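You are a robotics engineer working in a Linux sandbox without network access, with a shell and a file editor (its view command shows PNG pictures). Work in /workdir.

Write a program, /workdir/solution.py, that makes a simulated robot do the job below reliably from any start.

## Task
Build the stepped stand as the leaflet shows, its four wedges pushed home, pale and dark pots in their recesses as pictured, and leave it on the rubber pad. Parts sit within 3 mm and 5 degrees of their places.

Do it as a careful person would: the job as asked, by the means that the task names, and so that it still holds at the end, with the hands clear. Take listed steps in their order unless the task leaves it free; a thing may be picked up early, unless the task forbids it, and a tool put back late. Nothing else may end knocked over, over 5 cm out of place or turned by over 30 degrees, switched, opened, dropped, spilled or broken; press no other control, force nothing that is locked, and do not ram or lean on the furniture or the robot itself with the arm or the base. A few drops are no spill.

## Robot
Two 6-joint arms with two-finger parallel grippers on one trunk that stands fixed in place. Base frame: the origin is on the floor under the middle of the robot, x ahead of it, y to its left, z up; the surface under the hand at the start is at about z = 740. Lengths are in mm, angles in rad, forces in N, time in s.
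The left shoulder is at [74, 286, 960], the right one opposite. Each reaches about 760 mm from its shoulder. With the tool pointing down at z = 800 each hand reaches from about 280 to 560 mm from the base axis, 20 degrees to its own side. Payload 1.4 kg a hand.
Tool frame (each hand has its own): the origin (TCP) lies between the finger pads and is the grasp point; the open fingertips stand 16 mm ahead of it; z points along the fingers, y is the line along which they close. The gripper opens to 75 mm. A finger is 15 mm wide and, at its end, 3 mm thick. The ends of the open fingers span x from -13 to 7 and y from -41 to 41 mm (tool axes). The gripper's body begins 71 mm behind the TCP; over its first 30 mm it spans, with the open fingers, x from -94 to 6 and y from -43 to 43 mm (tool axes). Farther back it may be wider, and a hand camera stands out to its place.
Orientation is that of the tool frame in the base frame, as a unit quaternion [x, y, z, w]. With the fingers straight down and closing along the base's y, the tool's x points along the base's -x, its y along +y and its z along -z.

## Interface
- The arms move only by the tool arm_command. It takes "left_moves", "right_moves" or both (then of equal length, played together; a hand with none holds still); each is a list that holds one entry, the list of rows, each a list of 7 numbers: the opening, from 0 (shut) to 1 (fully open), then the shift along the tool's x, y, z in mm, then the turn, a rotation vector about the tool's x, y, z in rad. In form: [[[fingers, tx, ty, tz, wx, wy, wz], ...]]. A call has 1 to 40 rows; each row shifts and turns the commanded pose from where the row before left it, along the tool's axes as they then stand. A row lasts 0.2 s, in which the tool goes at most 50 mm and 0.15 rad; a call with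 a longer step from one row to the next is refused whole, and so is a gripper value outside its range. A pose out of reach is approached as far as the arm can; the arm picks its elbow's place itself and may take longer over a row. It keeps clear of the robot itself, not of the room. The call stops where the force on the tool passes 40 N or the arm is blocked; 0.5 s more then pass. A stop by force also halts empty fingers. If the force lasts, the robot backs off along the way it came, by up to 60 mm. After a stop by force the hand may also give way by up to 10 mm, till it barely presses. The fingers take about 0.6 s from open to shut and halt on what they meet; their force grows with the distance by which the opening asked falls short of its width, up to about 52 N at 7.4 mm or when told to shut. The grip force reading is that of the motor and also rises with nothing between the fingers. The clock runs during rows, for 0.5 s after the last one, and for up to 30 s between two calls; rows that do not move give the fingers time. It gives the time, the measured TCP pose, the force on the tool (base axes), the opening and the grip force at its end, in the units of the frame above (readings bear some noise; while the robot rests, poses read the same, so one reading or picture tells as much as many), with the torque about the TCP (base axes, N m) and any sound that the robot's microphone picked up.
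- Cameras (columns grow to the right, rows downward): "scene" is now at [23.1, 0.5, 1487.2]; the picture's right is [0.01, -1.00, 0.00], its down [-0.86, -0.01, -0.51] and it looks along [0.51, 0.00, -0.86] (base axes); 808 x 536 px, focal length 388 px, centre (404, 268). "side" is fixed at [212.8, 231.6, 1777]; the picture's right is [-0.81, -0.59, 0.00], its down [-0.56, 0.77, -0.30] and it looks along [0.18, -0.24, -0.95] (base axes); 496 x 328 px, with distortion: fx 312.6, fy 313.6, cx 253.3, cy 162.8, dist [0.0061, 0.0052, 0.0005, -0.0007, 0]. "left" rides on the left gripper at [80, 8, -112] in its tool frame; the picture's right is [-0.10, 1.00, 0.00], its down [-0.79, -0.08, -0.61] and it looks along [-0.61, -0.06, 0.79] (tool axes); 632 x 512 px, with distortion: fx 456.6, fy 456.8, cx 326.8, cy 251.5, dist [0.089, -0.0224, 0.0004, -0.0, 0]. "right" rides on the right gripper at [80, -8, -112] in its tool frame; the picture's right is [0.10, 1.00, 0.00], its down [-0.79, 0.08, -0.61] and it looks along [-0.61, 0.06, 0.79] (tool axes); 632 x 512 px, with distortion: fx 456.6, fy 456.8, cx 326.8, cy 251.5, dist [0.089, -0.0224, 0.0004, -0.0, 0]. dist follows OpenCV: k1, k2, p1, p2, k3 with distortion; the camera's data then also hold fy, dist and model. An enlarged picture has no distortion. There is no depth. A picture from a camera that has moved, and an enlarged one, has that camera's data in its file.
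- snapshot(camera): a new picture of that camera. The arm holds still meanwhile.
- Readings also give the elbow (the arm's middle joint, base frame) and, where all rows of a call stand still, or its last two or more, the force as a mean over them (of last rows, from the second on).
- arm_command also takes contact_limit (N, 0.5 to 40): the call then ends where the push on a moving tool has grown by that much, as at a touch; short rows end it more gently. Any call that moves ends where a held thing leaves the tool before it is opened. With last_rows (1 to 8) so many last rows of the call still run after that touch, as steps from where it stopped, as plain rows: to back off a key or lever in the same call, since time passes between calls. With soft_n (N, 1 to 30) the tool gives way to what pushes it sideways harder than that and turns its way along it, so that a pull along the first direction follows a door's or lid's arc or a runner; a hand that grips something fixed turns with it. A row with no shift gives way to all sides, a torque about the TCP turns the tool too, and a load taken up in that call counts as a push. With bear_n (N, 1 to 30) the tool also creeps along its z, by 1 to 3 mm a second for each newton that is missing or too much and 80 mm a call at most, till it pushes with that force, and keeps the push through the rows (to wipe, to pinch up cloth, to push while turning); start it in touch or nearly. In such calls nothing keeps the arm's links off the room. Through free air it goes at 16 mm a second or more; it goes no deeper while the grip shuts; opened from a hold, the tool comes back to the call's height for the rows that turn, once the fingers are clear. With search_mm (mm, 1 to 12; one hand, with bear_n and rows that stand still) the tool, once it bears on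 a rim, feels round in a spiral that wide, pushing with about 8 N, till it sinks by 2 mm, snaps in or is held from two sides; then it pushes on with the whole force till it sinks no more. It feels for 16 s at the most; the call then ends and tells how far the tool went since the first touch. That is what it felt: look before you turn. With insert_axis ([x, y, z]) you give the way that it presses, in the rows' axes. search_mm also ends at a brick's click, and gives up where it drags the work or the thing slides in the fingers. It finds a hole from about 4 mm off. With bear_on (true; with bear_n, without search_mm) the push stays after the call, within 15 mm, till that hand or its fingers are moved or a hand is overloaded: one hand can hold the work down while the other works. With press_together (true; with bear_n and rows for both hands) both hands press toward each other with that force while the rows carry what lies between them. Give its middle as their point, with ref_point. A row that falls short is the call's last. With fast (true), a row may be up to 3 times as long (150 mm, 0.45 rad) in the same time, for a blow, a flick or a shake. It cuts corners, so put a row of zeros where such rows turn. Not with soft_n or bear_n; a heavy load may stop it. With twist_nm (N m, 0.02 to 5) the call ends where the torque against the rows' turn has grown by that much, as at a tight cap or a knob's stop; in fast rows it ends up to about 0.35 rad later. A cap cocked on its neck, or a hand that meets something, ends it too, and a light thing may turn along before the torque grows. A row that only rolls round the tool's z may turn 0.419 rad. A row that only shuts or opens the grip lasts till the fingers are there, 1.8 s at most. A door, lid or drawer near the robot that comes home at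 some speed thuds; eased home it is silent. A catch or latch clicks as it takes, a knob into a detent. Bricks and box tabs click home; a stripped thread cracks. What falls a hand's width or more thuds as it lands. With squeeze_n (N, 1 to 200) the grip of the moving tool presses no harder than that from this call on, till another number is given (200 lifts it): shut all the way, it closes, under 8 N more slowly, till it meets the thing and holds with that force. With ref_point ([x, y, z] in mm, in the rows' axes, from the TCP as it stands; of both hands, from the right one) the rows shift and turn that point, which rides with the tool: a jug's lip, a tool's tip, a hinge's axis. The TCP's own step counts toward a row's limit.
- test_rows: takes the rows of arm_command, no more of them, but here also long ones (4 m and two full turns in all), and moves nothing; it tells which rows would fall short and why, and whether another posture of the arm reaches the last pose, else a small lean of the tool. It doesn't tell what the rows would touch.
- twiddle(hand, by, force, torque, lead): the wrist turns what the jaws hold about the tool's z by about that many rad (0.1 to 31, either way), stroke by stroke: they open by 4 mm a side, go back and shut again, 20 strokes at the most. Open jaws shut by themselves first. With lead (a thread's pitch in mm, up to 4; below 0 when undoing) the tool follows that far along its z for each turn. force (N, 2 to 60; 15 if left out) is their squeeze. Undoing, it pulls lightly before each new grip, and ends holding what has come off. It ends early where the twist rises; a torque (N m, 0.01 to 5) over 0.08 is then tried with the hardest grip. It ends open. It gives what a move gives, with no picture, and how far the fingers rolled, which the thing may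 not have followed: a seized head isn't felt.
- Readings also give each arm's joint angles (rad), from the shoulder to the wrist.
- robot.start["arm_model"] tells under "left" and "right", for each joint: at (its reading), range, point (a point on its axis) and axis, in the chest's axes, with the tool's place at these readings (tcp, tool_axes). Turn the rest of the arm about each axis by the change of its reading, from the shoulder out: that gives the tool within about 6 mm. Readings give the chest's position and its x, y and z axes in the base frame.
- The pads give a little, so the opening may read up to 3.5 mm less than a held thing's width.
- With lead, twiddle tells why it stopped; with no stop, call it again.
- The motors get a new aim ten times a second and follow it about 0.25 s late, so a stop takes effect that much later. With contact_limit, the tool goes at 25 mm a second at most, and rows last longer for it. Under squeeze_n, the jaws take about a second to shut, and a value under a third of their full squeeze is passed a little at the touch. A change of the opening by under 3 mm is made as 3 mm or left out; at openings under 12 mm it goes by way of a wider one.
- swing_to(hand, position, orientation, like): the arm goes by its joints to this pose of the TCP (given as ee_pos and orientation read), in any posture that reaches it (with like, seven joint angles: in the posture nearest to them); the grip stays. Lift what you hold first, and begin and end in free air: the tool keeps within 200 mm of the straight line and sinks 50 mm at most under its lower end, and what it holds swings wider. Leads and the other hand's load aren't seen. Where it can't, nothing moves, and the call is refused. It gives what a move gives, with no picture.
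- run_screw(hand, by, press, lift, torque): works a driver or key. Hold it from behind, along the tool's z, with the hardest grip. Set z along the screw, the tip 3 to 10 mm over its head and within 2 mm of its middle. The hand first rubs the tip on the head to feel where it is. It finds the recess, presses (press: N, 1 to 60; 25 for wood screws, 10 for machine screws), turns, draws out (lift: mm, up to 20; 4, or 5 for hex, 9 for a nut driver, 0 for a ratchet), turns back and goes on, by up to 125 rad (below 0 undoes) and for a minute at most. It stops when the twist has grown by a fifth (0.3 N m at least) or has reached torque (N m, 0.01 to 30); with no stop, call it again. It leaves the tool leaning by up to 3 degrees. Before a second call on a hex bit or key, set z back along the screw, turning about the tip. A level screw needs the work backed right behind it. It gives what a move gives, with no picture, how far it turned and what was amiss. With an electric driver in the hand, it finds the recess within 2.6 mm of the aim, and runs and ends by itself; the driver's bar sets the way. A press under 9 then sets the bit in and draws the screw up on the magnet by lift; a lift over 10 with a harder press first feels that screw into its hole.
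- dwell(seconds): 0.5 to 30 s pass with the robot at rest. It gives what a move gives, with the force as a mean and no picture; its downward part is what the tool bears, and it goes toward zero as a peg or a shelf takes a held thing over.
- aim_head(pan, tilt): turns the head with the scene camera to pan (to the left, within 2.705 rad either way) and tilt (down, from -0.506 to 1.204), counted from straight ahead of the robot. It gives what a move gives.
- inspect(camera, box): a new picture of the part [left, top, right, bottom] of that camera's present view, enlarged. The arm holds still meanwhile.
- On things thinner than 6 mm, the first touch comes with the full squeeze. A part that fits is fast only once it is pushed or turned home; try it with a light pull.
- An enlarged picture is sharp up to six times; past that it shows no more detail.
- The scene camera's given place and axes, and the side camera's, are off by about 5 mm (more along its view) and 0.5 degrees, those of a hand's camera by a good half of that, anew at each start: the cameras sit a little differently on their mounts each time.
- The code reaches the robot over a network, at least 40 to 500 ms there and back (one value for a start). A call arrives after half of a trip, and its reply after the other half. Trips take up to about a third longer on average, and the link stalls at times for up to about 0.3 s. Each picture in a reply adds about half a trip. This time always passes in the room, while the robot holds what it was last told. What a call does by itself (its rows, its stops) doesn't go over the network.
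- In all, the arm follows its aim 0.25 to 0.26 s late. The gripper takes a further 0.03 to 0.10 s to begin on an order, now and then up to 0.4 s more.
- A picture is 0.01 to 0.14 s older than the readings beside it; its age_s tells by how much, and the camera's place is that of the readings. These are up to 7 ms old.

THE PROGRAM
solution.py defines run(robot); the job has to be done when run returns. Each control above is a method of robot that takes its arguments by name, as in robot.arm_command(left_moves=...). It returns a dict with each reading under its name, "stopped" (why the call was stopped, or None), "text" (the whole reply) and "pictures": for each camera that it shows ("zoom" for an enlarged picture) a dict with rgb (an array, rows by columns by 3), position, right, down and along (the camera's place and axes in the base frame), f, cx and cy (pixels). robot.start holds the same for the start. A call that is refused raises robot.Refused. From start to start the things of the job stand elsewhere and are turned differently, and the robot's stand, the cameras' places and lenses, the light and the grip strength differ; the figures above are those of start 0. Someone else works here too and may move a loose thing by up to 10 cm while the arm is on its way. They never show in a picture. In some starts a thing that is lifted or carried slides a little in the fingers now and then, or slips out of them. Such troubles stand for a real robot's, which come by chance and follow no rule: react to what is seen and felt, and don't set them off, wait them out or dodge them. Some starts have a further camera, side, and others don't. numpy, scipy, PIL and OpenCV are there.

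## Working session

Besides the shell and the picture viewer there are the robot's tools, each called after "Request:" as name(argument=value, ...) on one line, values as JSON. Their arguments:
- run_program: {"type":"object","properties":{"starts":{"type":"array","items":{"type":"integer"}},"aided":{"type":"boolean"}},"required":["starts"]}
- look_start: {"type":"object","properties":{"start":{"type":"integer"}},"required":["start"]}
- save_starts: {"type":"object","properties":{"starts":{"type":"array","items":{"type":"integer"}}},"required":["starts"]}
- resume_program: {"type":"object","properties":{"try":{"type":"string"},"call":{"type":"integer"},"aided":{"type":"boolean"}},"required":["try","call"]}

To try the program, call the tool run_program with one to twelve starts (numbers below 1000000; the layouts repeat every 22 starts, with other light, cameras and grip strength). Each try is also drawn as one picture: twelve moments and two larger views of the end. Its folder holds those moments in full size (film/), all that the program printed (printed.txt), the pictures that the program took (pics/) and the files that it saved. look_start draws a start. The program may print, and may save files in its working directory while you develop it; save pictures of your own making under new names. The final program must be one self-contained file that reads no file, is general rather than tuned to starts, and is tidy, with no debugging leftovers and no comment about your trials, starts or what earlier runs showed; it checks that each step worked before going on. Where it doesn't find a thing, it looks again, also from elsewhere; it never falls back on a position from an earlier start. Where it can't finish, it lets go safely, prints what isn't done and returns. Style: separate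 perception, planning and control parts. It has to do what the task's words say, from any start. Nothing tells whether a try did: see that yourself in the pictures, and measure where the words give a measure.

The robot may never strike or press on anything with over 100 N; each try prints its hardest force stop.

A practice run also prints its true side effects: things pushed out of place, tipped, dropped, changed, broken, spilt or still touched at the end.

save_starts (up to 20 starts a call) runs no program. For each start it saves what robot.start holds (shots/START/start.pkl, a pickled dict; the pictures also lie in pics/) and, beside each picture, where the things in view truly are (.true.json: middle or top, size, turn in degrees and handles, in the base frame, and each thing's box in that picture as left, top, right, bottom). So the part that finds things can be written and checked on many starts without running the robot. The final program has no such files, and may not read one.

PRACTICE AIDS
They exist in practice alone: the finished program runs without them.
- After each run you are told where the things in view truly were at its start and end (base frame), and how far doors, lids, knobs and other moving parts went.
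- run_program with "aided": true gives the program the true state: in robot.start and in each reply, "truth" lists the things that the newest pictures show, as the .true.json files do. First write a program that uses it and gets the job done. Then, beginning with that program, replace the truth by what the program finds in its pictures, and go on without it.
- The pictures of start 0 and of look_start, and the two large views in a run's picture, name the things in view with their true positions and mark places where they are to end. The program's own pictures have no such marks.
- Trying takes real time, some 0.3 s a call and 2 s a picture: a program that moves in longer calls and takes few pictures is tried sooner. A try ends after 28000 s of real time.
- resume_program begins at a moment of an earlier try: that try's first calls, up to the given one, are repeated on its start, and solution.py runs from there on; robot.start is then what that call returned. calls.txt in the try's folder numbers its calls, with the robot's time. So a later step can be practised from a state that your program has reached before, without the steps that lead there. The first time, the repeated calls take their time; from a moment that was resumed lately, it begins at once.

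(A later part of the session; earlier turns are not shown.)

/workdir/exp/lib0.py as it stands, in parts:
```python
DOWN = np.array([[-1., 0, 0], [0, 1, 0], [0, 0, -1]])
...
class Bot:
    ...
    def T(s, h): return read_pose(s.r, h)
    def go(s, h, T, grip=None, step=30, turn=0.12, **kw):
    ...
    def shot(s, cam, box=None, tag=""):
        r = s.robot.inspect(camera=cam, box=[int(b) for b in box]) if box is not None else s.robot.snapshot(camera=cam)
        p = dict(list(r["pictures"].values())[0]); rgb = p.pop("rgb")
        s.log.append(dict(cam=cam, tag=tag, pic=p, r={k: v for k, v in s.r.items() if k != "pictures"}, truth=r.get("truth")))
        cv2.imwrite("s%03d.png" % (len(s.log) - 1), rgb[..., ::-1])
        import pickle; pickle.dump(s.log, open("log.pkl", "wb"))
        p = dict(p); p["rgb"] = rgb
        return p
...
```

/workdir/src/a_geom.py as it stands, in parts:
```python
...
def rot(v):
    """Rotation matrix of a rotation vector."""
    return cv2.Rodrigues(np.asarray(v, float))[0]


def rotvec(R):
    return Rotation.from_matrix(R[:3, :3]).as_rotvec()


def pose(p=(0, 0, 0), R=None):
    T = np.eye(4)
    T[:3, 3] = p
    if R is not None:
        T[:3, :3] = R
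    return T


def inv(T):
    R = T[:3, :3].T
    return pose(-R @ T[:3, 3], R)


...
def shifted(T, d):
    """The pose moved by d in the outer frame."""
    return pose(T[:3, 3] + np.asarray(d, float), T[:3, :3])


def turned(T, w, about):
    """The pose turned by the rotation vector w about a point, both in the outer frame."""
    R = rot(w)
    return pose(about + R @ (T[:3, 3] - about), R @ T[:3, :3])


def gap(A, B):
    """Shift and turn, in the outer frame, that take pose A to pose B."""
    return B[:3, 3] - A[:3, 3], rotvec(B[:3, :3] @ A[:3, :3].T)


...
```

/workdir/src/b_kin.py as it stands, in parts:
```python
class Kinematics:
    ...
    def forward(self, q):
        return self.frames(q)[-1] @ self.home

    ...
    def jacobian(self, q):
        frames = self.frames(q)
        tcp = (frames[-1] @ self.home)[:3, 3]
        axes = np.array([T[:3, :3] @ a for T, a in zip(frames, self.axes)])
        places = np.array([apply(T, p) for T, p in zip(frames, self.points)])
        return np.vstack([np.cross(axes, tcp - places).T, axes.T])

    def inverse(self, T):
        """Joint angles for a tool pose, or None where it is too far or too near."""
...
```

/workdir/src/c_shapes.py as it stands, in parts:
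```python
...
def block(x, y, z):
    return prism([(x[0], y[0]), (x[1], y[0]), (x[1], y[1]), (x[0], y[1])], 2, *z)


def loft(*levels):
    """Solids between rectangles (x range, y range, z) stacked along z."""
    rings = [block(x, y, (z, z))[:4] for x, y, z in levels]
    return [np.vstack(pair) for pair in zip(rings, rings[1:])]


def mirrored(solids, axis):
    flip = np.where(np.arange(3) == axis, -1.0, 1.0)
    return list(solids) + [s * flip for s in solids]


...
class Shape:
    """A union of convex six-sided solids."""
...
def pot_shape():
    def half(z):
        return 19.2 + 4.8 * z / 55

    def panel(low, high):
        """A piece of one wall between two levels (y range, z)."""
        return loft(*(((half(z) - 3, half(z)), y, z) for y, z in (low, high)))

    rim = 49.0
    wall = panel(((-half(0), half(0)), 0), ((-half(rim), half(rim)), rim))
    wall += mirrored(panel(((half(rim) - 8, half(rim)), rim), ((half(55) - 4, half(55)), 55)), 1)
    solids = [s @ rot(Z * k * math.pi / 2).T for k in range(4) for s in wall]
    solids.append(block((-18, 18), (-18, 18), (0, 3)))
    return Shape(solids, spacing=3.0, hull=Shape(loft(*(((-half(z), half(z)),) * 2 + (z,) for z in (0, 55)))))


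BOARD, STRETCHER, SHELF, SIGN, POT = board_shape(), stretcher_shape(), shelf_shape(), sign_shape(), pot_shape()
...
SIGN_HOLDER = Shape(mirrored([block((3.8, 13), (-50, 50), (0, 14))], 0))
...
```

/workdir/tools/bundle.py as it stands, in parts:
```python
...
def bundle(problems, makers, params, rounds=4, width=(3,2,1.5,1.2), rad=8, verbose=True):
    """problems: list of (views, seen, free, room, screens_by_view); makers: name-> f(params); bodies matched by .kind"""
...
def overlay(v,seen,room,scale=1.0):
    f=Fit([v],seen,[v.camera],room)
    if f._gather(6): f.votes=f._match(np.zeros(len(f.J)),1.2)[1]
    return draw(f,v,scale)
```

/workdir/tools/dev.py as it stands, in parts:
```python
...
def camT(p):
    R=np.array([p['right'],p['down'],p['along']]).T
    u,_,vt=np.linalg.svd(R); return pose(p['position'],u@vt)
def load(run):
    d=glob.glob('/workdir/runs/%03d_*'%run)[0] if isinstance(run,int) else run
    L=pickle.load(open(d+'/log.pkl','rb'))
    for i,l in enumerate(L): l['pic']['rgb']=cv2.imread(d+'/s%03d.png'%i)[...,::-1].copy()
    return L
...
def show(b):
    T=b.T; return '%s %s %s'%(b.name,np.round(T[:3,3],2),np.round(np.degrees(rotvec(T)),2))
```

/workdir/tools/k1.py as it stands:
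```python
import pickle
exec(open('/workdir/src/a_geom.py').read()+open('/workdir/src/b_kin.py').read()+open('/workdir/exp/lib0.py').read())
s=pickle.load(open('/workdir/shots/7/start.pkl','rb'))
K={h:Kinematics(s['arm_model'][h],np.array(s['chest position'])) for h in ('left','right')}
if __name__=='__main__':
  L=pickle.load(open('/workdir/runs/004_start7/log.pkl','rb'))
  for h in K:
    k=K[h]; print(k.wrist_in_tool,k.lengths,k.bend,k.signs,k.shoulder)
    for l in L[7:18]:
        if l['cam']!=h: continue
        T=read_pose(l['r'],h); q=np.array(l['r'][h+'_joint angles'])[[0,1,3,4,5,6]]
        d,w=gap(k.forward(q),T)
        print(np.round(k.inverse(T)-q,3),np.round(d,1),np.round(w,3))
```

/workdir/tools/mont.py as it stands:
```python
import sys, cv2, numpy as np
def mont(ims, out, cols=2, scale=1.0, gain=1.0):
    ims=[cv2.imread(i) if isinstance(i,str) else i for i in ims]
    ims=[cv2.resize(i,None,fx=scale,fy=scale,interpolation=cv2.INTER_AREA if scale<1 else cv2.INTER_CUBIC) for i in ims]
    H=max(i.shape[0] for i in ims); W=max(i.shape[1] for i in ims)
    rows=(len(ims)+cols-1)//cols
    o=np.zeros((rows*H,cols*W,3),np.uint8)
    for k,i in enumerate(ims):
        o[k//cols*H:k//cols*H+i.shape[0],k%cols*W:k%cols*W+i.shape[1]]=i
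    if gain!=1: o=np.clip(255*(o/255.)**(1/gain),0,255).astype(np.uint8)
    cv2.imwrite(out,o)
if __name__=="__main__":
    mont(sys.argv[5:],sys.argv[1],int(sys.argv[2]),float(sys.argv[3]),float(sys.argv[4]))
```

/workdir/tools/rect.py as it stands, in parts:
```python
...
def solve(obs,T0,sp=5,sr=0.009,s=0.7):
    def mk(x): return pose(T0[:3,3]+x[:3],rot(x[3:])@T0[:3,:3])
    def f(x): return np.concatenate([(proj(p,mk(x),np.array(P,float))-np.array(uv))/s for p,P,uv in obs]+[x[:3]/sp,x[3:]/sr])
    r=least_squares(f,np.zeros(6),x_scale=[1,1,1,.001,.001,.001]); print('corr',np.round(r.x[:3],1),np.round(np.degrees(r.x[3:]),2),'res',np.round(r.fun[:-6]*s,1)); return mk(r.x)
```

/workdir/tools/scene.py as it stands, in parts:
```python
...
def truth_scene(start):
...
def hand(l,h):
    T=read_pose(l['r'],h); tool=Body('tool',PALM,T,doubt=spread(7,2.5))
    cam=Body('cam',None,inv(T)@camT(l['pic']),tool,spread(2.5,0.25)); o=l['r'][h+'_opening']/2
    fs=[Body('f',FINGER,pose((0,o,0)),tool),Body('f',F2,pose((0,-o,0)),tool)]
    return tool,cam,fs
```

View /workdir/pics/a.png

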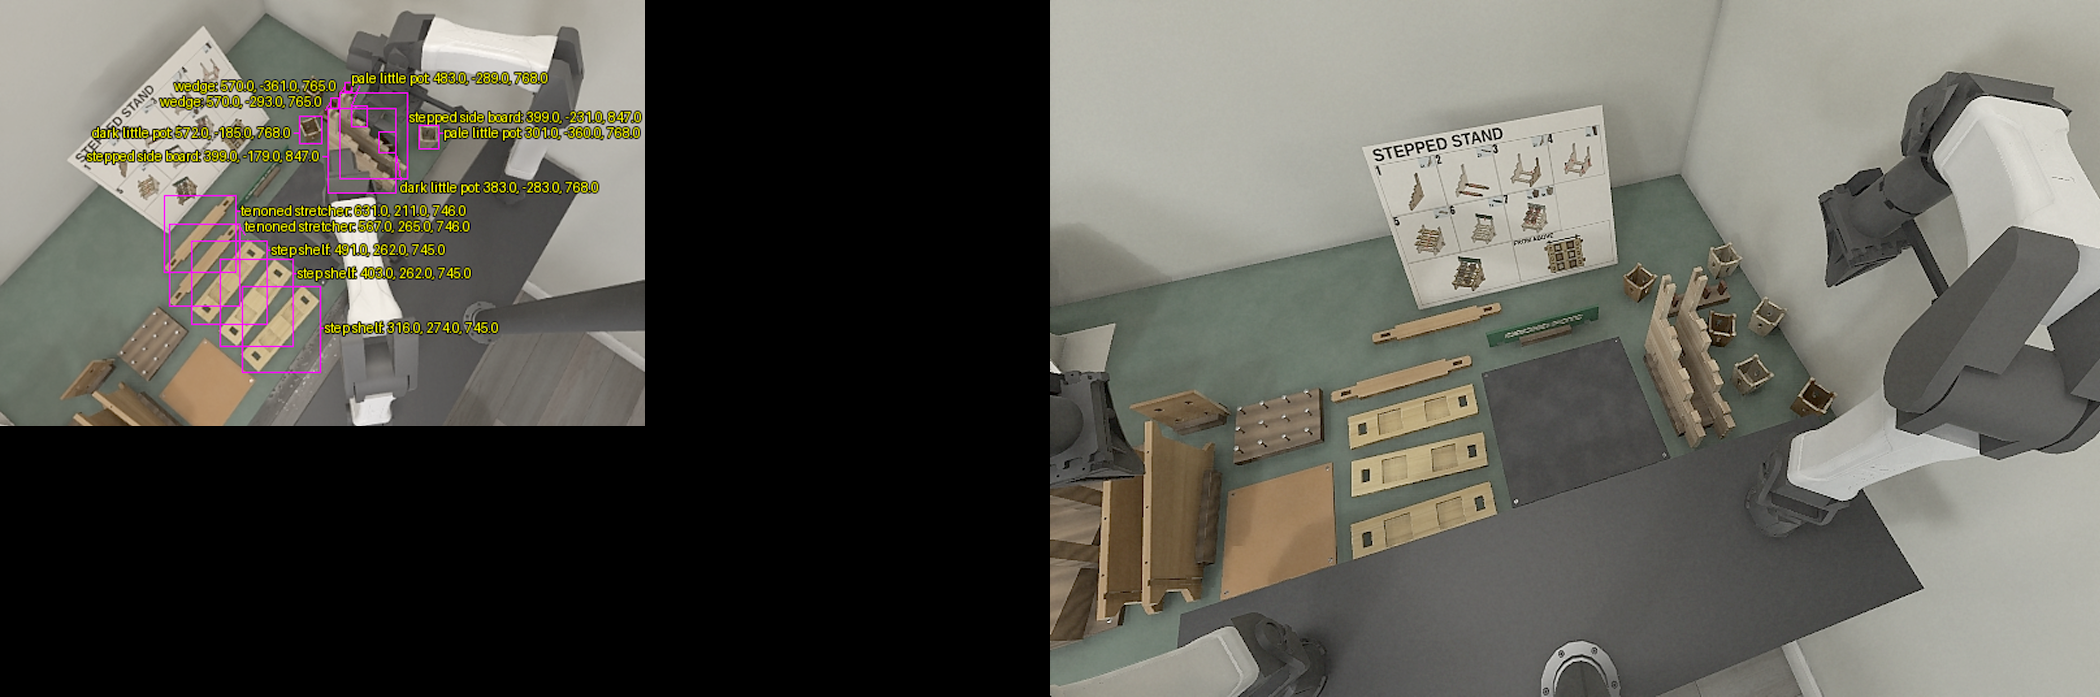

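View /workdir/runs/007_start3/film.png

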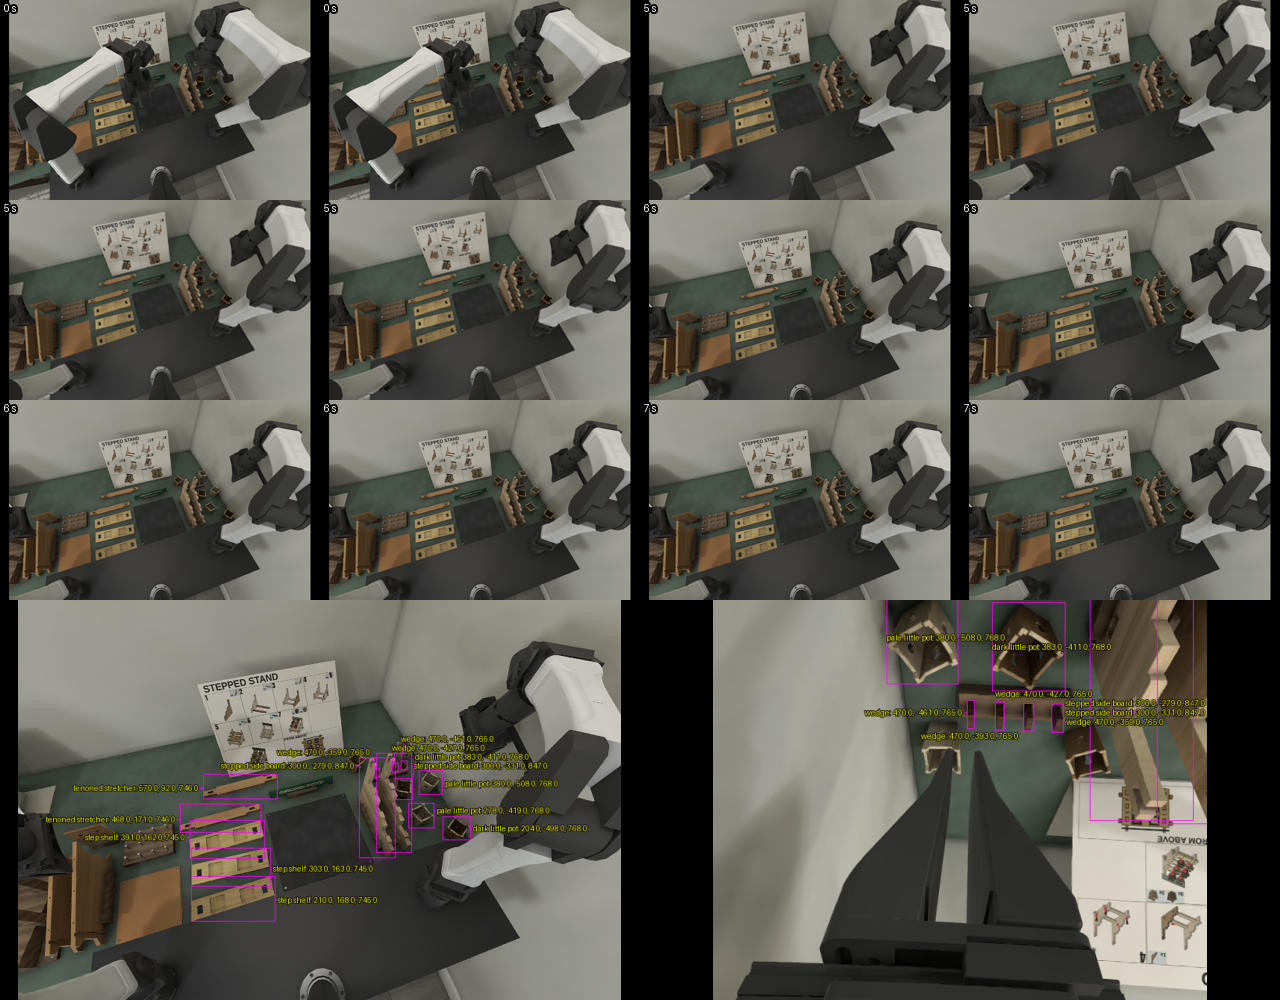

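```bash
cd /workdir/tools; export OMP_NUM_THREADS=1; cat >> ../src/b_kin.py <<'E'


def skew(v):
    return np.cross(np.eye(3), v)


class Calibration:
    """What lies between an arm's readings and its true tool pose, learnt from what the hand's camera sees.

    The state holds a shift and a turn of the base, the joints' offsets, a shift of the tool, and a local rest that
    fades as the arm moves on."""

    BACKLASH = 0.002
    LOCAL = np.array([0.7] * 3 + [0.0028] * 3)

    def __init__(self, kinematics, usual):
        self.kin = kinematics
        self.state = np.zeros(21)
        self.state[7] = 0.008
        spreads = np.r_[[3.0] * 3, [0.006] * 3, 0.009, 0.012, 0.016, 0.035, 0.03, 0.045, [2.0] * 3, self.LOCAL]
        mix = np.eye(21)
        mix[:3, 8:12] = -kinematics.jacobian(usual)[:3, 2:]
        self.doubt = (mix * spreads ** 2) @ mix.T
        self.play = 0.0
        self.q = self.read = None

    def follow(self, q, read):
        """Takes in a new reading."""
        if self.q is not None:
            self.play = float(np.clip(self.play - (q[0] - self.q[0]), -self.BACKLASH, self.BACKLASH))
            d, w = gap(self.read, read)
            way = np.linalg.norm(d) / 80 + np.linalg.norm(w) / 0.4
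            fade = np.r_[np.ones(15), [math.exp(-way - 0.1) if way else 1.0] * 6]
            self.state *= fade
            self.doubt *= np.outer(fade, fade)
            self.doubt[15:, 15:] += np.diag((1 - fade[15:] ** 2) * self.LOCAL ** 2)
        self.q, self.read = q, read

    def _parts(self):
        x, base = self.state, self.kin.base
        offsets = x[6:12] + np.eye(6)[0] * self.play
        return shifted(turned(np.eye(4), x[3:6], base), x[:3]), offsets, pose(x[12:15] + x[15:18], rot(x[18:]))

    def true_pose(self):
        base, offsets, tool = self._parts()
        return base @ self.kin.forward(self.q + offsets) @ inv(self.kin.forward(self.q)) @ self.read @ tool

    def posture_for(self, T):
        """The joint readings at which the tool truly has this pose, or None."""
        base, offsets, tool = self._parts()
        q = self.kin.inverse(inv(base) @ T @ inv(tool))
        return None if q is None else q - offsets

    def _sensitivity(self):
        back = block_diag(*[self.read[:3, :3].T] * 2)
        base = np.block([[np.eye(3), -skew(self.read[:3, 3] - self.kin.base)], [np.zeros((3, 3)), np.eye(3)]])
        return np.hstack([back @ base, back @ self.kin.jacobian(self.q), np.eye(6)[:, :3], np.eye(6)])

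    def tool_doubt(self):
        A = self._sensitivity()
        return A @ self.doubt @ A.T

    def learn(self, seen, doubt):
        """Takes in where a fit, begun from true_pose and tool_doubt, has put the tool, and its remaining doubt."""
        A, before = self._sensitivity(), self.tool_doubt()
        gain = self.doubt @ A.T @ np.linalg.inv(before)
        for _ in range(2):
            error = inv(self.true_pose()) @ seen
            self.state += gain @ np.r_[error[:3, 3], rotvec(error)]
        self.doubt -= gain @ (before - doubt) @ gain.T
E
cat > t7.py <<'E'
from dev import *
from k1 import K
out=pickle.load(open('tour.pkl','rb'))
for st in (0,1,2,4,7,8):
  for h in ('left','right'):
    k=K[h]; DOWN=np.diag([-1.,1,-1]); c=Calibration(k,k.inverse(pose((400,150 if h=='left' else -150,820),DOWN))); r=[]
    for o in out:
        if o['st']!=st or o['h']!=h: continue
        c.follow(o['q'],o['T0'])
        if o['s']<0.68: continue
        E=inv(c.true_pose())@o['T']; y=np.r_[E[:3,3],rotvec(E)]; S=c.tool_doubt(); R=o['P']*2
        G=S@np.linalg.inv(S+R); r.append((np.linalg.norm(y[:3]),y@np.linalg.solve(S+R,y))); d=G@y
        c.learn(c.true_pose()@pose(d[:3],rot(d[3:])),S-G@S)
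    print(st,h[0],' '.join('%.1f/%d'%x for x in r))
L=load('/workdir/runs/007_start3'); p=L[0]['pic']; T=camT(p)
def hit(p,T,u,v,z):
    d=T[:3,:3]@[(u-p['cx'])/p['f'],(v-p['cy'])/p['f'],1]; return T[:3,3]+d*(z-T[2,3])/d[2]
for u,v in ((100,472),(671,452),(560,328)): print(hit(p,T,u,v,893))
print('leaflet',[hit(p,T,(u-1050)/1.3,v/1.3,740)-(315,-100,0) for u,v in ((1417,308),(1617,263))])
print('clutter',[hit(p,T,(u-1050)/1.3,v/1.3,z)-(315,-100,0) for u,v,z in ((1335,563,744),(1331,464,744),(1322,440,740),(1320,388,760),(1215,565,740),(1228,425,740),(1680,175,740))])
E
python t7.py
```

```text
0 l 5.3/2 3.6/8 2.1/3 1.1/5 0.6/3 5.2/21 0.7/2 1.2/7 2.2/13 0.3/0 0.8/4 1.4/13 0.5/6 1.0/3 0.3/0 1.3/5 2.5/7 1.9/13 0.6/0 0.8/0 3.1/18 1.2/10 2.3/16 2.3/6 1.2/3 1.8/10 1.2/7
0 r 13.5/8 6.7/13 2.4/4 5.4/21 1.4/24 5.1/6 0.7/3 2.1/6 0.8/2 0.3/1 1.2/3 1.3/3 1.1/2 0.7/3 1.0/3 1.7/4 3.4/7 2.8/7 1.1/3 2.0/6 0.9/1 1.8/3 0.9/2 0.4/4 1.5/2
1 l 6.7/3 3.4/11 1.3/1 4.1/13 3.6/5 6.2/18 0.9/3 0.9/10 1.8/8 0.9/6 1.0/4 3.5/11 5.2/42 0.9/3 0.5/3 2.2/6 2.7/19 1.4/10 1.8/11 0.1/1 0.6/4 1.3/8 3.6/18 5.8/18 5.6/19 4.3/11 1.3/7
1 r 10.2/1 10.0/51 8.0/7 2.0/2 0.6/1 2.0/5 1.0/2 2.5/6 2.6/8 1.0/3 1.7/3 1.5/3 0.7/1 6.0/7 8.4/12 1.8/11 0.7/0 2.2/10 0.9/1 0.5/1 0.5/0 0.9/2 1.4/9 6.8/3 4.8/16 0.5/2 0.7/2
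2 l 3.4/4 3.2/3 1.8/10 1.0/5 0.3/1 1.2/1 1.4/9 2.0/10 0.1/6 0.8/5 1.0/3 1.1/6 1.9/5 1.5/11 0.7/3 6.5/16 0.8/2 1.3/5 0.8/2 0.2/0 1.0/2 0.7/0 4.0/11 0.7/4 0.5/2 1.1/6 2.9/13
2 r 8.2/3 3.7/6 0.7/0 2.1/4 2.9/3 1.9/1 0.4/2 1.9/5 0.9/1 0.4/1 2.0/5 1.2/5 1.0/1 1.0/4 0.3/3 1.4/3 9.3/27 0.5/1 1.3/3 1.1/2 2.1/4 1.0/4 1.2/2 0.6/2 0.5/1 0.8/2 1.0/3
4 l 12.4/4 4.5/8 3.9/6 2.9/9 2.0/5 2.4/12 2.9/7 1.8/4 0.7/1 0.5/2 1.4/2 0.9/3 0.5/1 1.9/5 0.7/3 2.9/8 0.9/4 1.4/5 4.2/4 6.7/4 0.9/4 1.9/6 1.3/3 1.4/2 0.9/1 3.3/5 10.2/32
4 r 19.1/7 0.5/0 2.8/7 1.9/12 0.9/1 0.8/1 0.1/0 6.5/18 5.2/65 5.3/290 0.6/5 1.7/6 1.4/4 2.1/7 2.0/7 0.9/1 0.8/4 0.6/0 2.3/8 2.0/7
7 l 7.0/4 0.4/4 4.2/11 1.7/4 1.4/5 2.9/8 1.4/3 1.4/7 3.8/12 1.9/4 0.9/0 3.5/10 1.2/3 1.5/5 0.0/1 0.7/1 0.8/1 1.2/2 6.2/21 5.8/16 0.5/1 6.6/39 3.6/9 1.2/2 0.5/5 1.8/10
7 r 8.1/6 2.5/10 0.9/1 1.2/4 0.5/2 1.5/3 0.7/1 0.8/2 0.9/1 0.3/1 0.6/2 1.8/8 3.5/7 5.9/6 6.8/10 0.8/2 3.0/7 1.3/2 0.6/1 0.5/1 7.2/11 1.5/3 0.9/2 1.1/3 0.2/0 8.5/3 2.1/3
8 l 5.2/3 3.3/5 1.7/2 2.3/3 1.1/2 2.8/16 1.1/10 1.0/4 4.6/8 4.7/6 1.6/2 0.7/1 3.2/6 1.4/9 0.8/2 0.6/2 0.2/5 3.3/9 0.8/1 1.1/1 1.1/2 0.7/13 0.2/0 6.6/41 1.1/6 0.8/4 1.1/6
8 r 5.5/3 5.3/16 1.4/2 1.6/5 1.0/6 2.6/9 2.7/5 1.7/7 1.4/10 0.8/3 0.8/2 0.6/1 0.7/5 1.2/10 1.0/2 4.2/14 9.9/37 2.3/5 2.1/3 0.7/3 0.4/0 0.9/2 0.7/6 0.4/1 6.4/7 0.5/0
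[155.49 403.35 893.  ]
[ -77.24 -411.21  893.  ]
[ 146.96 -353.94  893.  ]
leaflet [array([305.66, 220.02, 740.  ]), array([ 293.85, -202.63,  740.  ])]
clutter [array([-124.88,  398.31,  744.  ]), array([ 30.04, 397.1 , 744.  ]), array([ 79.03, 411.48, 740.  ]), array([168.5 , 402.44, 760.  ]), array([-72.5 , 570.14, 740.  ]), array([156.4 , 565.43, 740.  ]), array([ 509.53, -446.68,  740.  ])]
```

```bash
cd /workdir/tools; export OMP_NUM_THREADS=1
python - <<'E'
s=open('/workdir/src/c_shapes.py').read()
s=s.replace("return 19.2 + 4.8 * z / 55","return 18 + 6 * z / 55").replace("(half(z) - 3, half(z))","(half(z) - 4, half(z))").replace("rim = 49.0","rim = 50.0").replace("half(rim) - 8","half(rim) - 10").replace("block((-18, 18), (-18, 18), (0, 3))","block((-17, 17), (-17, 17), (0, 4))")
open('/workdir/src/c_shapes.py','w').write(s)
E
cat > b3.py <<'E'
from bundle import *
from k1 import K
S=truth_scene(7)
for b,(x,y,a) in zip(S['pot'],((306.8,-285.1,-104.7),(318.3,-388.7,-15.2),(388.6,-308.6,-79.3),(571.1,-187.3,27.1))): b.local=pose((x,y,740),rot(Z*np.radians(a)))
S['pot']+=[Body('pot',POT,pose((x,y,740),rot(Z*np.radians(a))),doubt=S['pot'][0].doubt) for x,y,a in ((470.4,-346.2,24.3),(657.8,-260.6,10.5))]
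S['sign']=[Body('sign',SIGN,pose((590,0,745)),doubt=spread((2,1,.01),(.01,1,.5)))]
S['fix'].append(Body('sh',SIGN_HOLDER,pose((590,0,740))))
room=sum((v for k,v in S.items() if k!='room'),[])
L4=load(4); cam=Body('cam',None,pickle.load(open('cam7.pkl','rb')),doubt=spread(1,.1)); vs=[View(l['pic'],cam) for l in L4[1:7]]
base=S['pad']+S['shelf']+S['stretcher']+S['board']+S['pot']
Fit(vs,base,[cam]+base[1:],room).solve()
DOWN=np.diag([-1.,1,-1]); cal={h:Calibration(K[h],K[h].inverse(pose((400,150 if h=='left' else -150,820),DOWN))) for h in K}
hv=[]; screens={}; tools=[]; hands={'left':[],'right':[]}
for l in L4[7:]+load(8)+load(5)[6:13]:
    h=l['cam']
    if h=='scene' or 'dist' not in l['pic']: continue
    tool,c,fs=hand(l,h); k=cal[h]; k.follow(np.array(l['r'][h+'_joint angles'])[[0,1,3,4,5,6]],tool.T.copy()); tool.local=k.true_pose(); tool.doubt=k.tool_doubt()
    v=View(l['pic'],c); f=Fit([v],base,[tool],room+fs+[tool]).solve(); n,s=f.support(); print('%s%d/%.2f'%(h[0],n,s),end=' ')
    hands[h].append((l,v,tool,c,fs))
    if n>80 and s>0.55: k.learn(tool.T,f.posterior); tool.doubt=spread(1,.2); hv.append(v); screens[v]=fs+[tool]; tools.append(tool)
for b in room:
    if b.shape is not None: b.shape.__dict__.pop('edges',None)
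pickle.dump((S,room,base,cam,vs,hv,screens,tools,hands),open('b3.pkl','wb'))
E
python b3.py
```

```text
l755/0.86 l665/0.85 l362/0.82 l239/0.85 l339/0.78 l210/0.82 l205/0.78 l392/0.79 r442/0.76 r327/0.74 r361/0.74 r683/0.71 r777/0.69 r789/0.67 r760/0.64 r693/0.76 r705/0.72 r406/0.72 r247/0.73 r339/0.69 r473/0.74 r1287/0.78 r1129/0.74 r335/0.76 r160/0.73 r79/0.11 r53/0.72 r47/0.22 r126/0.76 r216/0.74 r717/0.78 l236/0.80 l219/0.76 l129/0.80 l128/0.81 l249/0.82 l249/0.76 l291/0.69 l365/0.71 l256/0.71 l109/0.81 l123/0.84 l198/0.76 l305/0.84 r216/0.72 r142/0.67 r92/0.64 
```

```bash
cd /workdir/tools; export OMP_NUM_THREADS=1; cat > b4.py <<'E'
from bundle import *
S,room,base,cam,vs,hv,screens,tools,hands=pickle.load(open('b3.pkl','rb'))
def board(p):
    def slab(x, z): return block(x, (-6, 6), z)
    a, b = p['ma'],p['mb']; low,high=p['m0'],p['m1']; w=p['mw']
    solids = [slab((-105.5, 105.5), (0, low)), slab((-105.5, 105.5), (high, STEP_Z[0]))]
    solids += [slab(x, (low, high)) for x in ((-105.5, a - w), (a + w, b - w), (b + w, 105.5))]
    solids += [slab((STEP_X[i] - 31, 105.5), STEP_Z[i - 1:i + 1]) for i in (1, 2)]
    for x, z in zip(STEP_X, STEP_Z):
        solids += loft(*(((x - half, x + half), (-6, 6), z + up) for half, up in ((p['tw'], 0), (p['tw'], p['tc']), (p['tt'], p['th']))))
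    solids += [slab((80.5, 105.5), (STEP_Z[2], p['sz']))]
    s,c=p['sw'],p['sc']; px=p['px']
    solids += loft(*(((80.5,px-h),(-6,6),z) for h,z in ((s,p['sz']),(s,p['cz']),(c,205))))+loft(*(((px+h,105.5),(-6,6),z) for h,z in ((s,p['sz']),(s,p['cz']),(c,205))))
    return Shape(solids,spacing=2)
def sign(p):
    x, z = (-p['st'], p['st']), (0, p['nd'])
    return Shape([block(x, (-108, 108), (p['nd'], p['sh'])), block(x, (p['nw'] - 86, 86 - p['nw']), z)]+ mirrored([block(x, (86 + p['nw'], 108), z)], 1), GREEN,spacing=2)
wedge=lambda p: Shape(loft(((p['w0'], p['w1']), (-3.5, 3.5), 0), ((-10, 10), (-3.5, 3.5), 40)), spacing=1.5)
rack=lambda p: Shape([block((p['r0'], p['r1']), (-p['ry'], p['ry']), (0, 5))] + [block((p['r0'], p['r1']), y, (5, p['rz'])) for y in ((-p['ry'], -32.8), (-19.2, 19.2), (32.8, p['ry']))])
wh=lambda p: Shape([block((-p['hx'], p['hx']), (-p['hy'], p['hy']), (0, p['hz']))])
sh=lambda p: Shape([block((-p['gx'], p['gx']), (-p['gy'], p['gy']), (0, 5))]+mirrored([block((3.8, p['gx']), (-p['gy'], p['gy']), (5, p['gz']))], 0))
P=dict(ma=-64.5,mb=59.5,m0=21.2,m1=34.8,mw=10.8,tw=10,tc=8,tt=8,th=10,sz=188,sw=3.8,sc=5,cz=202,px=93,st=3,nd=10,sh=46,nw=6.8,w0=-7,w1=7,r0=-80,r1=82,ry=41,rz=20,hx=18,hy=65,hz=19,gx=14,gy=50,gz=16)
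for b in S['board']: b.kind='board'
for b in S['wedge']: b.kind='wedge'
S['sign'][0].kind='sign'
for b,k in zip(S['fix'],('rack','wh','sh')): b.kind=k
seen=base+S['wedge']+S['sign']+S['fix']
bundle([(vs+hv,seen,[cam]+tools+base[1:]+S['wedge']+S['sign'],room,screens)],dict(board=board,sign=sign,wedge=wedge,rack=rack,wh=wh,sh=sh),P,rounds=8,width=(5,4,3,2,1.5,1.2),rad=12)
for b in S['wedge']+S['sign']+S['board']: print(show(b))
pickle.dump((S,room,base,cam,vs,hv,screens,tools,hands),open('b4.pkl','wb'))
n=len(hv)
mont([overlay(v,seen,room+screens[v],1.0) for v in [hv[i] for i in (22,23,24,29,30,34,35,39,42)]],'/workdir/pics/a.png',3)
E
time python b4.py
```

```text
{'sign': 0.67, 'rack': 0.37, 'sh': 0.47, 'board': 0.68, 'wedge': 0.66, 'wh': 0.69}
{'sign': 0.75, 'rack': 0.52, 'sh': 0.78, 'board': 0.66, 'wedge': 0.78, 'wh': 0.86}
{'sign': 0.77, 'rack': 0.61, 'sh': 0.79, 'board': 0.67, 'wedge': 0.79, 'wh': 0.87}
{'sign': 0.79, 'rack': 0.63, 'sh': 0.79, 'board': 0.67, 'wedge': 0.79, 'wh': 0.87}
{'sign': 0.8, 'rack': 0.64, 'sh': 0.79, 'board': 0.68, 'wedge': 0.8, 'wh': 0.87}
{'sign': 0.8, 'rack': 0.64, 'sh': 0.8, 'board': 0.68, 'wedge': 0.8, 'wh': 0.87}
{'sign': 0.8, 'rack': 0.65, 'sh': 0.8, 'board': 0.69, 'wedge': 0.8, 'wh': 0.86}
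{'sign': 0.8, 'rack': 0.65, 'sh': 0.8, 'board': 0.69, 'wedge': 0.8, 'wh': 0.86}
ma=-64.42(0.09) mb=59.38(0.08) m0=20.98(0.06) m1=35.62(0.09) mw=10.81(0.06) tw=9.79(0.05) tc=7.59(0.42) tt=8.31(0.09) th=10.03(0.05) sz=183.37(0.26) sw=3.80(0.11) sc=5.13(0.14) cz=200.58(1.18) px=92.98(0.09) st=2.87(0.05) nd=10.22(0.10) sh=45.41(0.08) nw=7.13(0.07) w0=-4.50(0.14) w1=4.31(0.17) r0=-79.49(0.11) r1=80.80(0.07) ry=43.79(0.04) rz=20.27(0.04) hx=18.12(0.03) hy=66.23(0.04) hz=18.18(0.04) gx=15.89(0.05) gy=50.24(0.06) gz=16.69(0.05)
wedge [ 569.52 -258.94  744.95] [0.56 0.31 1.89]
wedge [ 569.47 -293.21  744.94] [0.03 0.3  1.39]
wedge [ 569.51 -327.19  744.9 ] [0.18 0.18 1.44]
wedge [ 569.34 -361.2   744.91] [0.12 0.15 0.46]
sign [590.49  -0.14 745.  ] [ 0.01 -0.52  0.01]
stepped side board [ 399.09 -178.87  745.1 ] [ 0.03 -0.   -0.06]
stepped side board [ 398.99 -230.85  745.02] [ 0.06  0.01 -0.03]
real	0m43.496s
user	0m42.229s
sys	0m1.234s
```

View /workdir/pics/a.png

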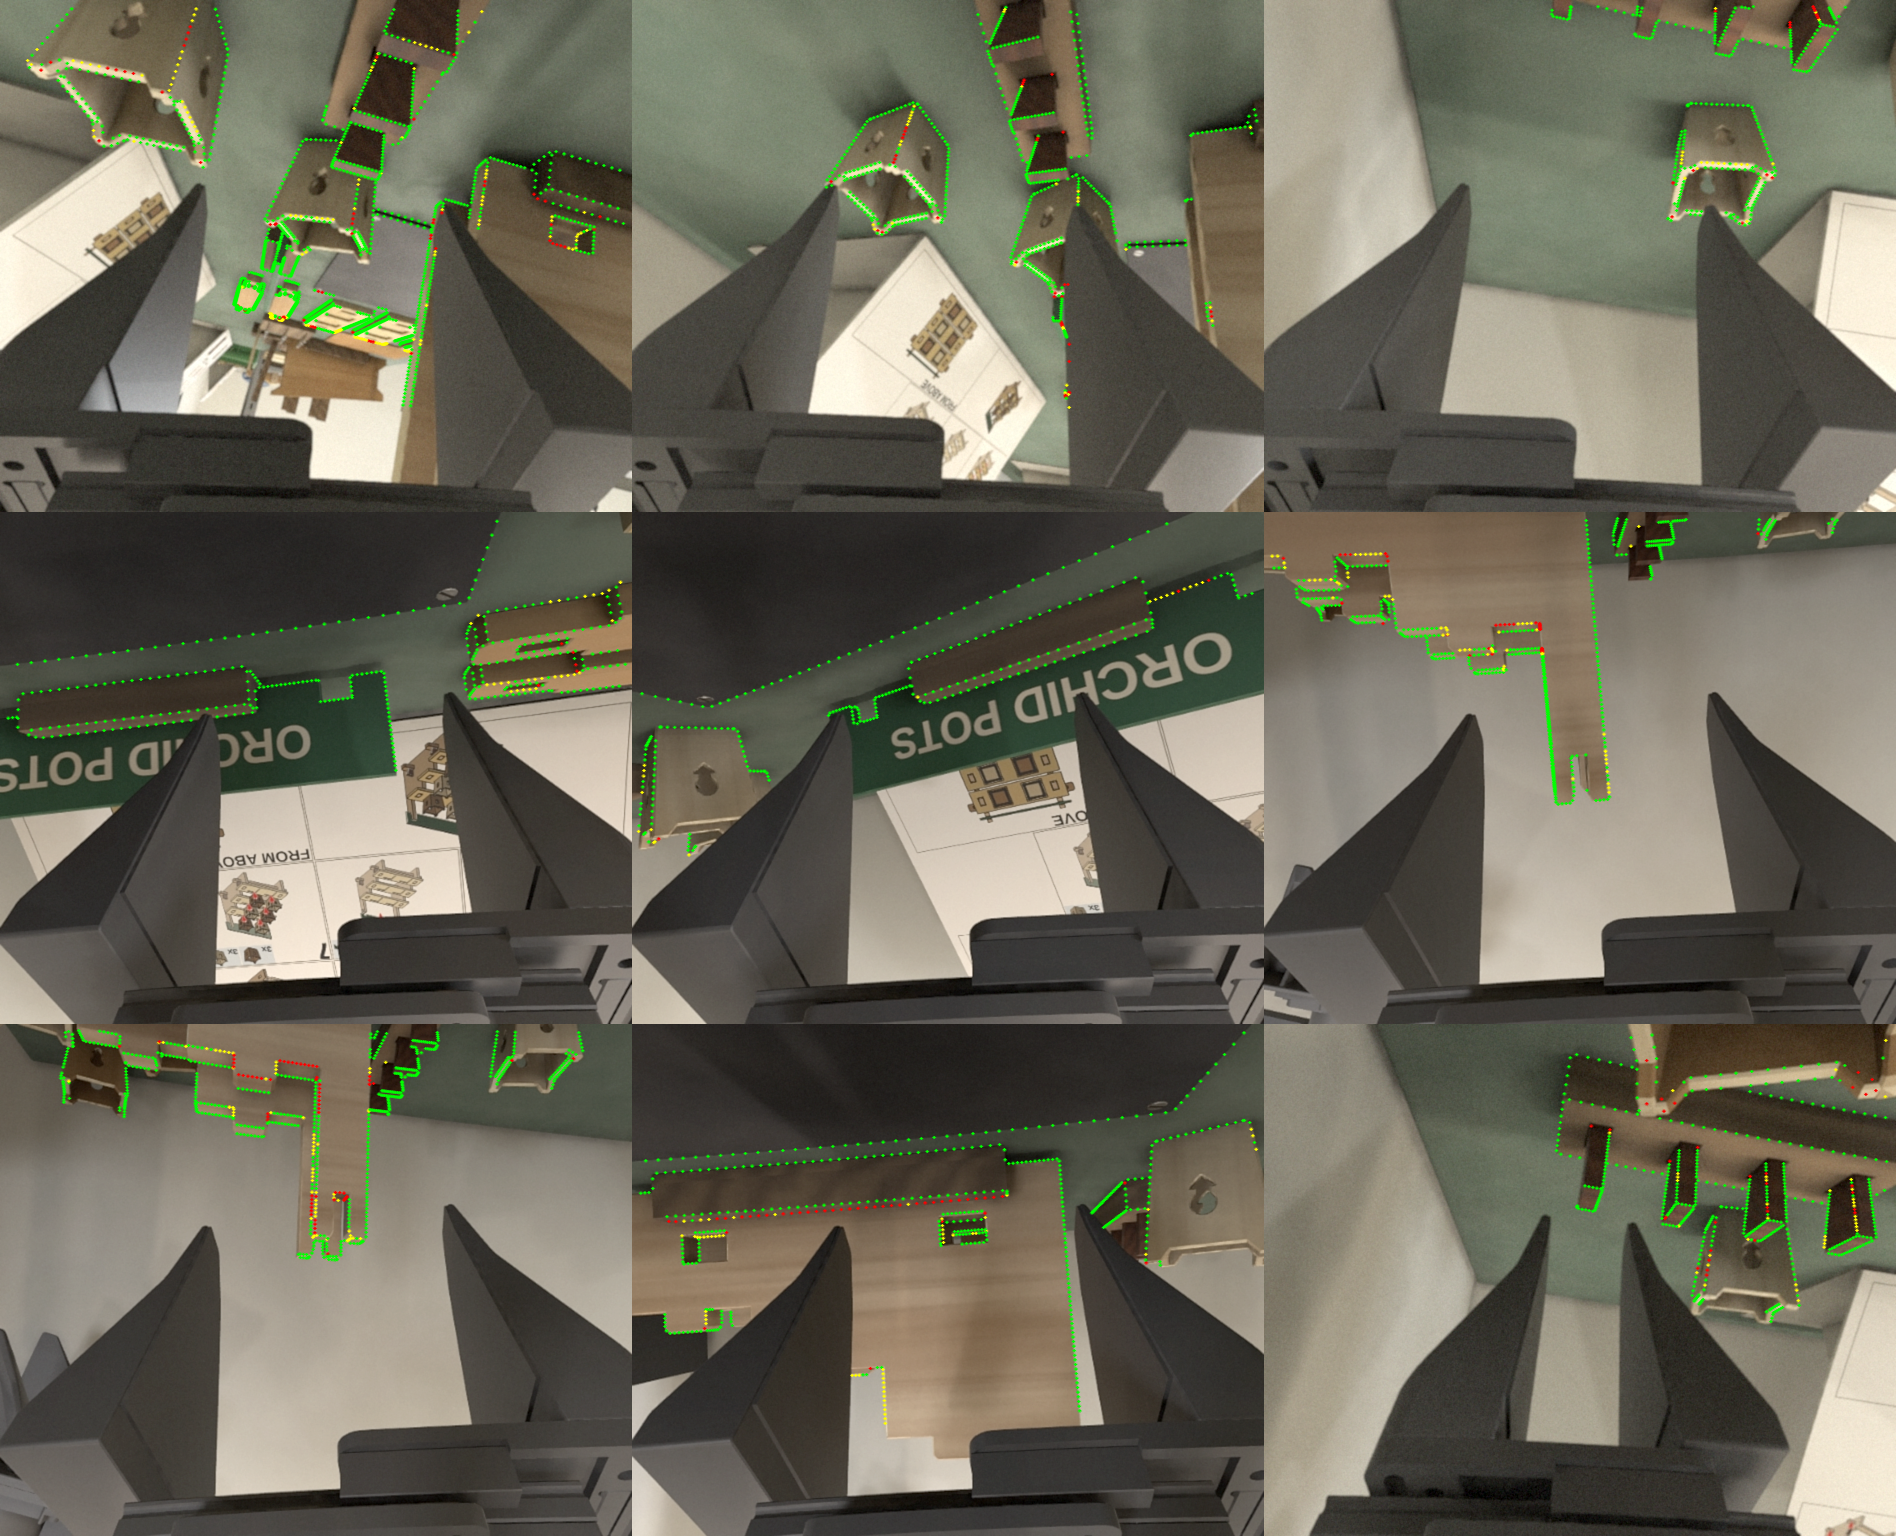

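```bash
cd /workdir; cat > exp/e6.py <<'E'
def run(robot):
    b = Bot(robot)
    b.go("left", tool((300, 400, 985), 0, (15, 0)), grip=1)
    b.go("right", tool((290, -360, 1010), 0, (15, 0)), grip=0.1)
    b.go("left", tool((480, 60, 930), 0, (55, 0)))
    b.go("left", tool((560, -60, 960), -15, (55, -15))); p = b.shot("left")
    b.go("left", tool((560, 110, 870), 0, (60, 0))); p = b.shot("left")
    b.shot("left", (200, 60, 450, 262))
    b.go("left", tool((560, -60, 1000), -15, (65, -15))); p = b.shot("left")
    b.shot("left", (170, 60, 420, 262))
E
(cat src/a_geom.py src/b_kin.py exp/lib0.py; echo "QUIET=True"; cat exp/e6.py) > solution.py; ls runs/002_start7 runs/003_start7 runs/002_start7/pics runs/003_start7/pics | head -60 | tr '\n' ' '
```

```text
runs/002_start7: calls.txt film film.png pics printed.txt solution.py  runs/002_start7/pics: 000_left.json 000_left.png 000_right.json 000_right.png 000_scene.json 000_scene.png 000_side.json 000_side.png 001_zoom.json 001_zoom.png 002_zoom.json 002_zoom.png 003_zoom.json 003_zoom.png 004_zoom.json 004_zoom.png 005_zoom.json 005_zoom.png 006_zoom.json 006_zoom.png 007_zoom.json 007_zoom.png 008_zoom.json 008_zoom.png 009_zoom.json 009_zoom.png  runs/003_start7: calls.txt film film.png pics printed.txt solution.py  runs/003_start7/pics: 000_left.json 000_left.png 000_right.json 000_right.png 000_scene.json 000_scene.png 000_side.json 000_side.png 078_left.json 078_left.png 079_zoom.json 079_zoom.png 
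```

Request:
run_program(starts=[7], aided=true)

```text
start 7: the program ran to its end; ended at 12 s after 11 calls; force stops 0; side effects: none; picture: runs/010_start7/film.png
truly, at the start (base frame, mm): rubber pad top [415.0, 0.0, 744.0], turned -90.0 degrees; stepped side board middle [399.0, -179.0, 847.0], turned 0.0 degrees; stepped side board middle [399.0, -231.0, 847.0], turned 0.0 degrees; tenoned stretcher middle [567.0, 265.0, 746.0], turned -90.0 degrees; tenoned stretcher middle [621.0, 272.0, 746.0], turned -93.0 degrees; wedge middle [570.0, -259.0, 765.0], turned 0.0 degrees; wedge middle [570.0, -293.0, 765.0], turned 0.0 degrees; wedge middle [570.0, -327.0, 765.0], turned 0.0 degrees; wedge middle [570.0, -361.0, 765.0], turned 0.0 degrees; step shelf middle [315.0, 262.0, 745.0], turned -90.0 degrees; pale little pot middle [307.0, -285.0, 768.0], turned -104.0 degrees; dark little pot middle [319.0, -389.0, 768.0], turned -15.0 degrees; step shelf middle [403.0, 262.0, 745.0], turned -90.0 degrees; dark little pot middle [389.0, -309.0, 768.0], turned -79.0 degrees; pale little pot middle [571.0, -187.0, 768.0], turned 27.0 degrees; step shelf middle [485.0, 274.0, 745.0], turned -94.0 degrees
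truly, at the end (base frame, mm): rubber pad top [415.0, 0.0, 744.0], turned -90.0 degrees; stepped side board middle [399.0, -179.0, 847.0], turned 0.0 degrees; stepped side board middle [399.0, -231.0, 847.0], turned 0.0 degrees; tenoned stretcher middle [567.0, 265.0, 746.0], turned -90.0 degrees; tenoned stretcher middle [621.0, 272.0, 746.0], turned -93.0 degrees; wedge middle [570.0, -259.0, 765.0], turned 0.0 degrees; wedge middle [570.0, -293.0, 765.0], turned 0.0 degrees; wedge middle [570.0, -327.0, 765.0], turned 0.0 degrees; wedge middle [570.0, -361.0, 765.0], turned 0.0 degrees; step shelf middle [315.0, 262.0, 745.0], turned -90.0 degrees; pale little pot middle [307.0, -285.0, 768.0], turned -104.0 degrees; dark little pot middle [319.0, -389.0, 768.0], turned -15.0 degrees; step shelf middle [403.0, 262.0, 745.0], turned -90.0 degrees; dark little pot middle [389.0, -309.0, 768.0], turned -79.0 degrees; pale little pot middle [571.0, -187.0, 768.0], turned 27.0 degrees; step shelf middle [485.0, 274.0, 745.0], turned -94.0 degrees
```

```bash
cd /workdir; python - <<'E'
import sys; sys.path.insert(0,'tools')
from mont import mont
import cv2
mont([cv2.imread('runs/010_start7/s%03d.png'%i)[::-1,::-1].copy() for i in range(5)]+[cv2.imread('runs/003_start7/pics/079_zoom.png')],'pics/a.png',3,0.8)
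E
```

```text
(no output)
```

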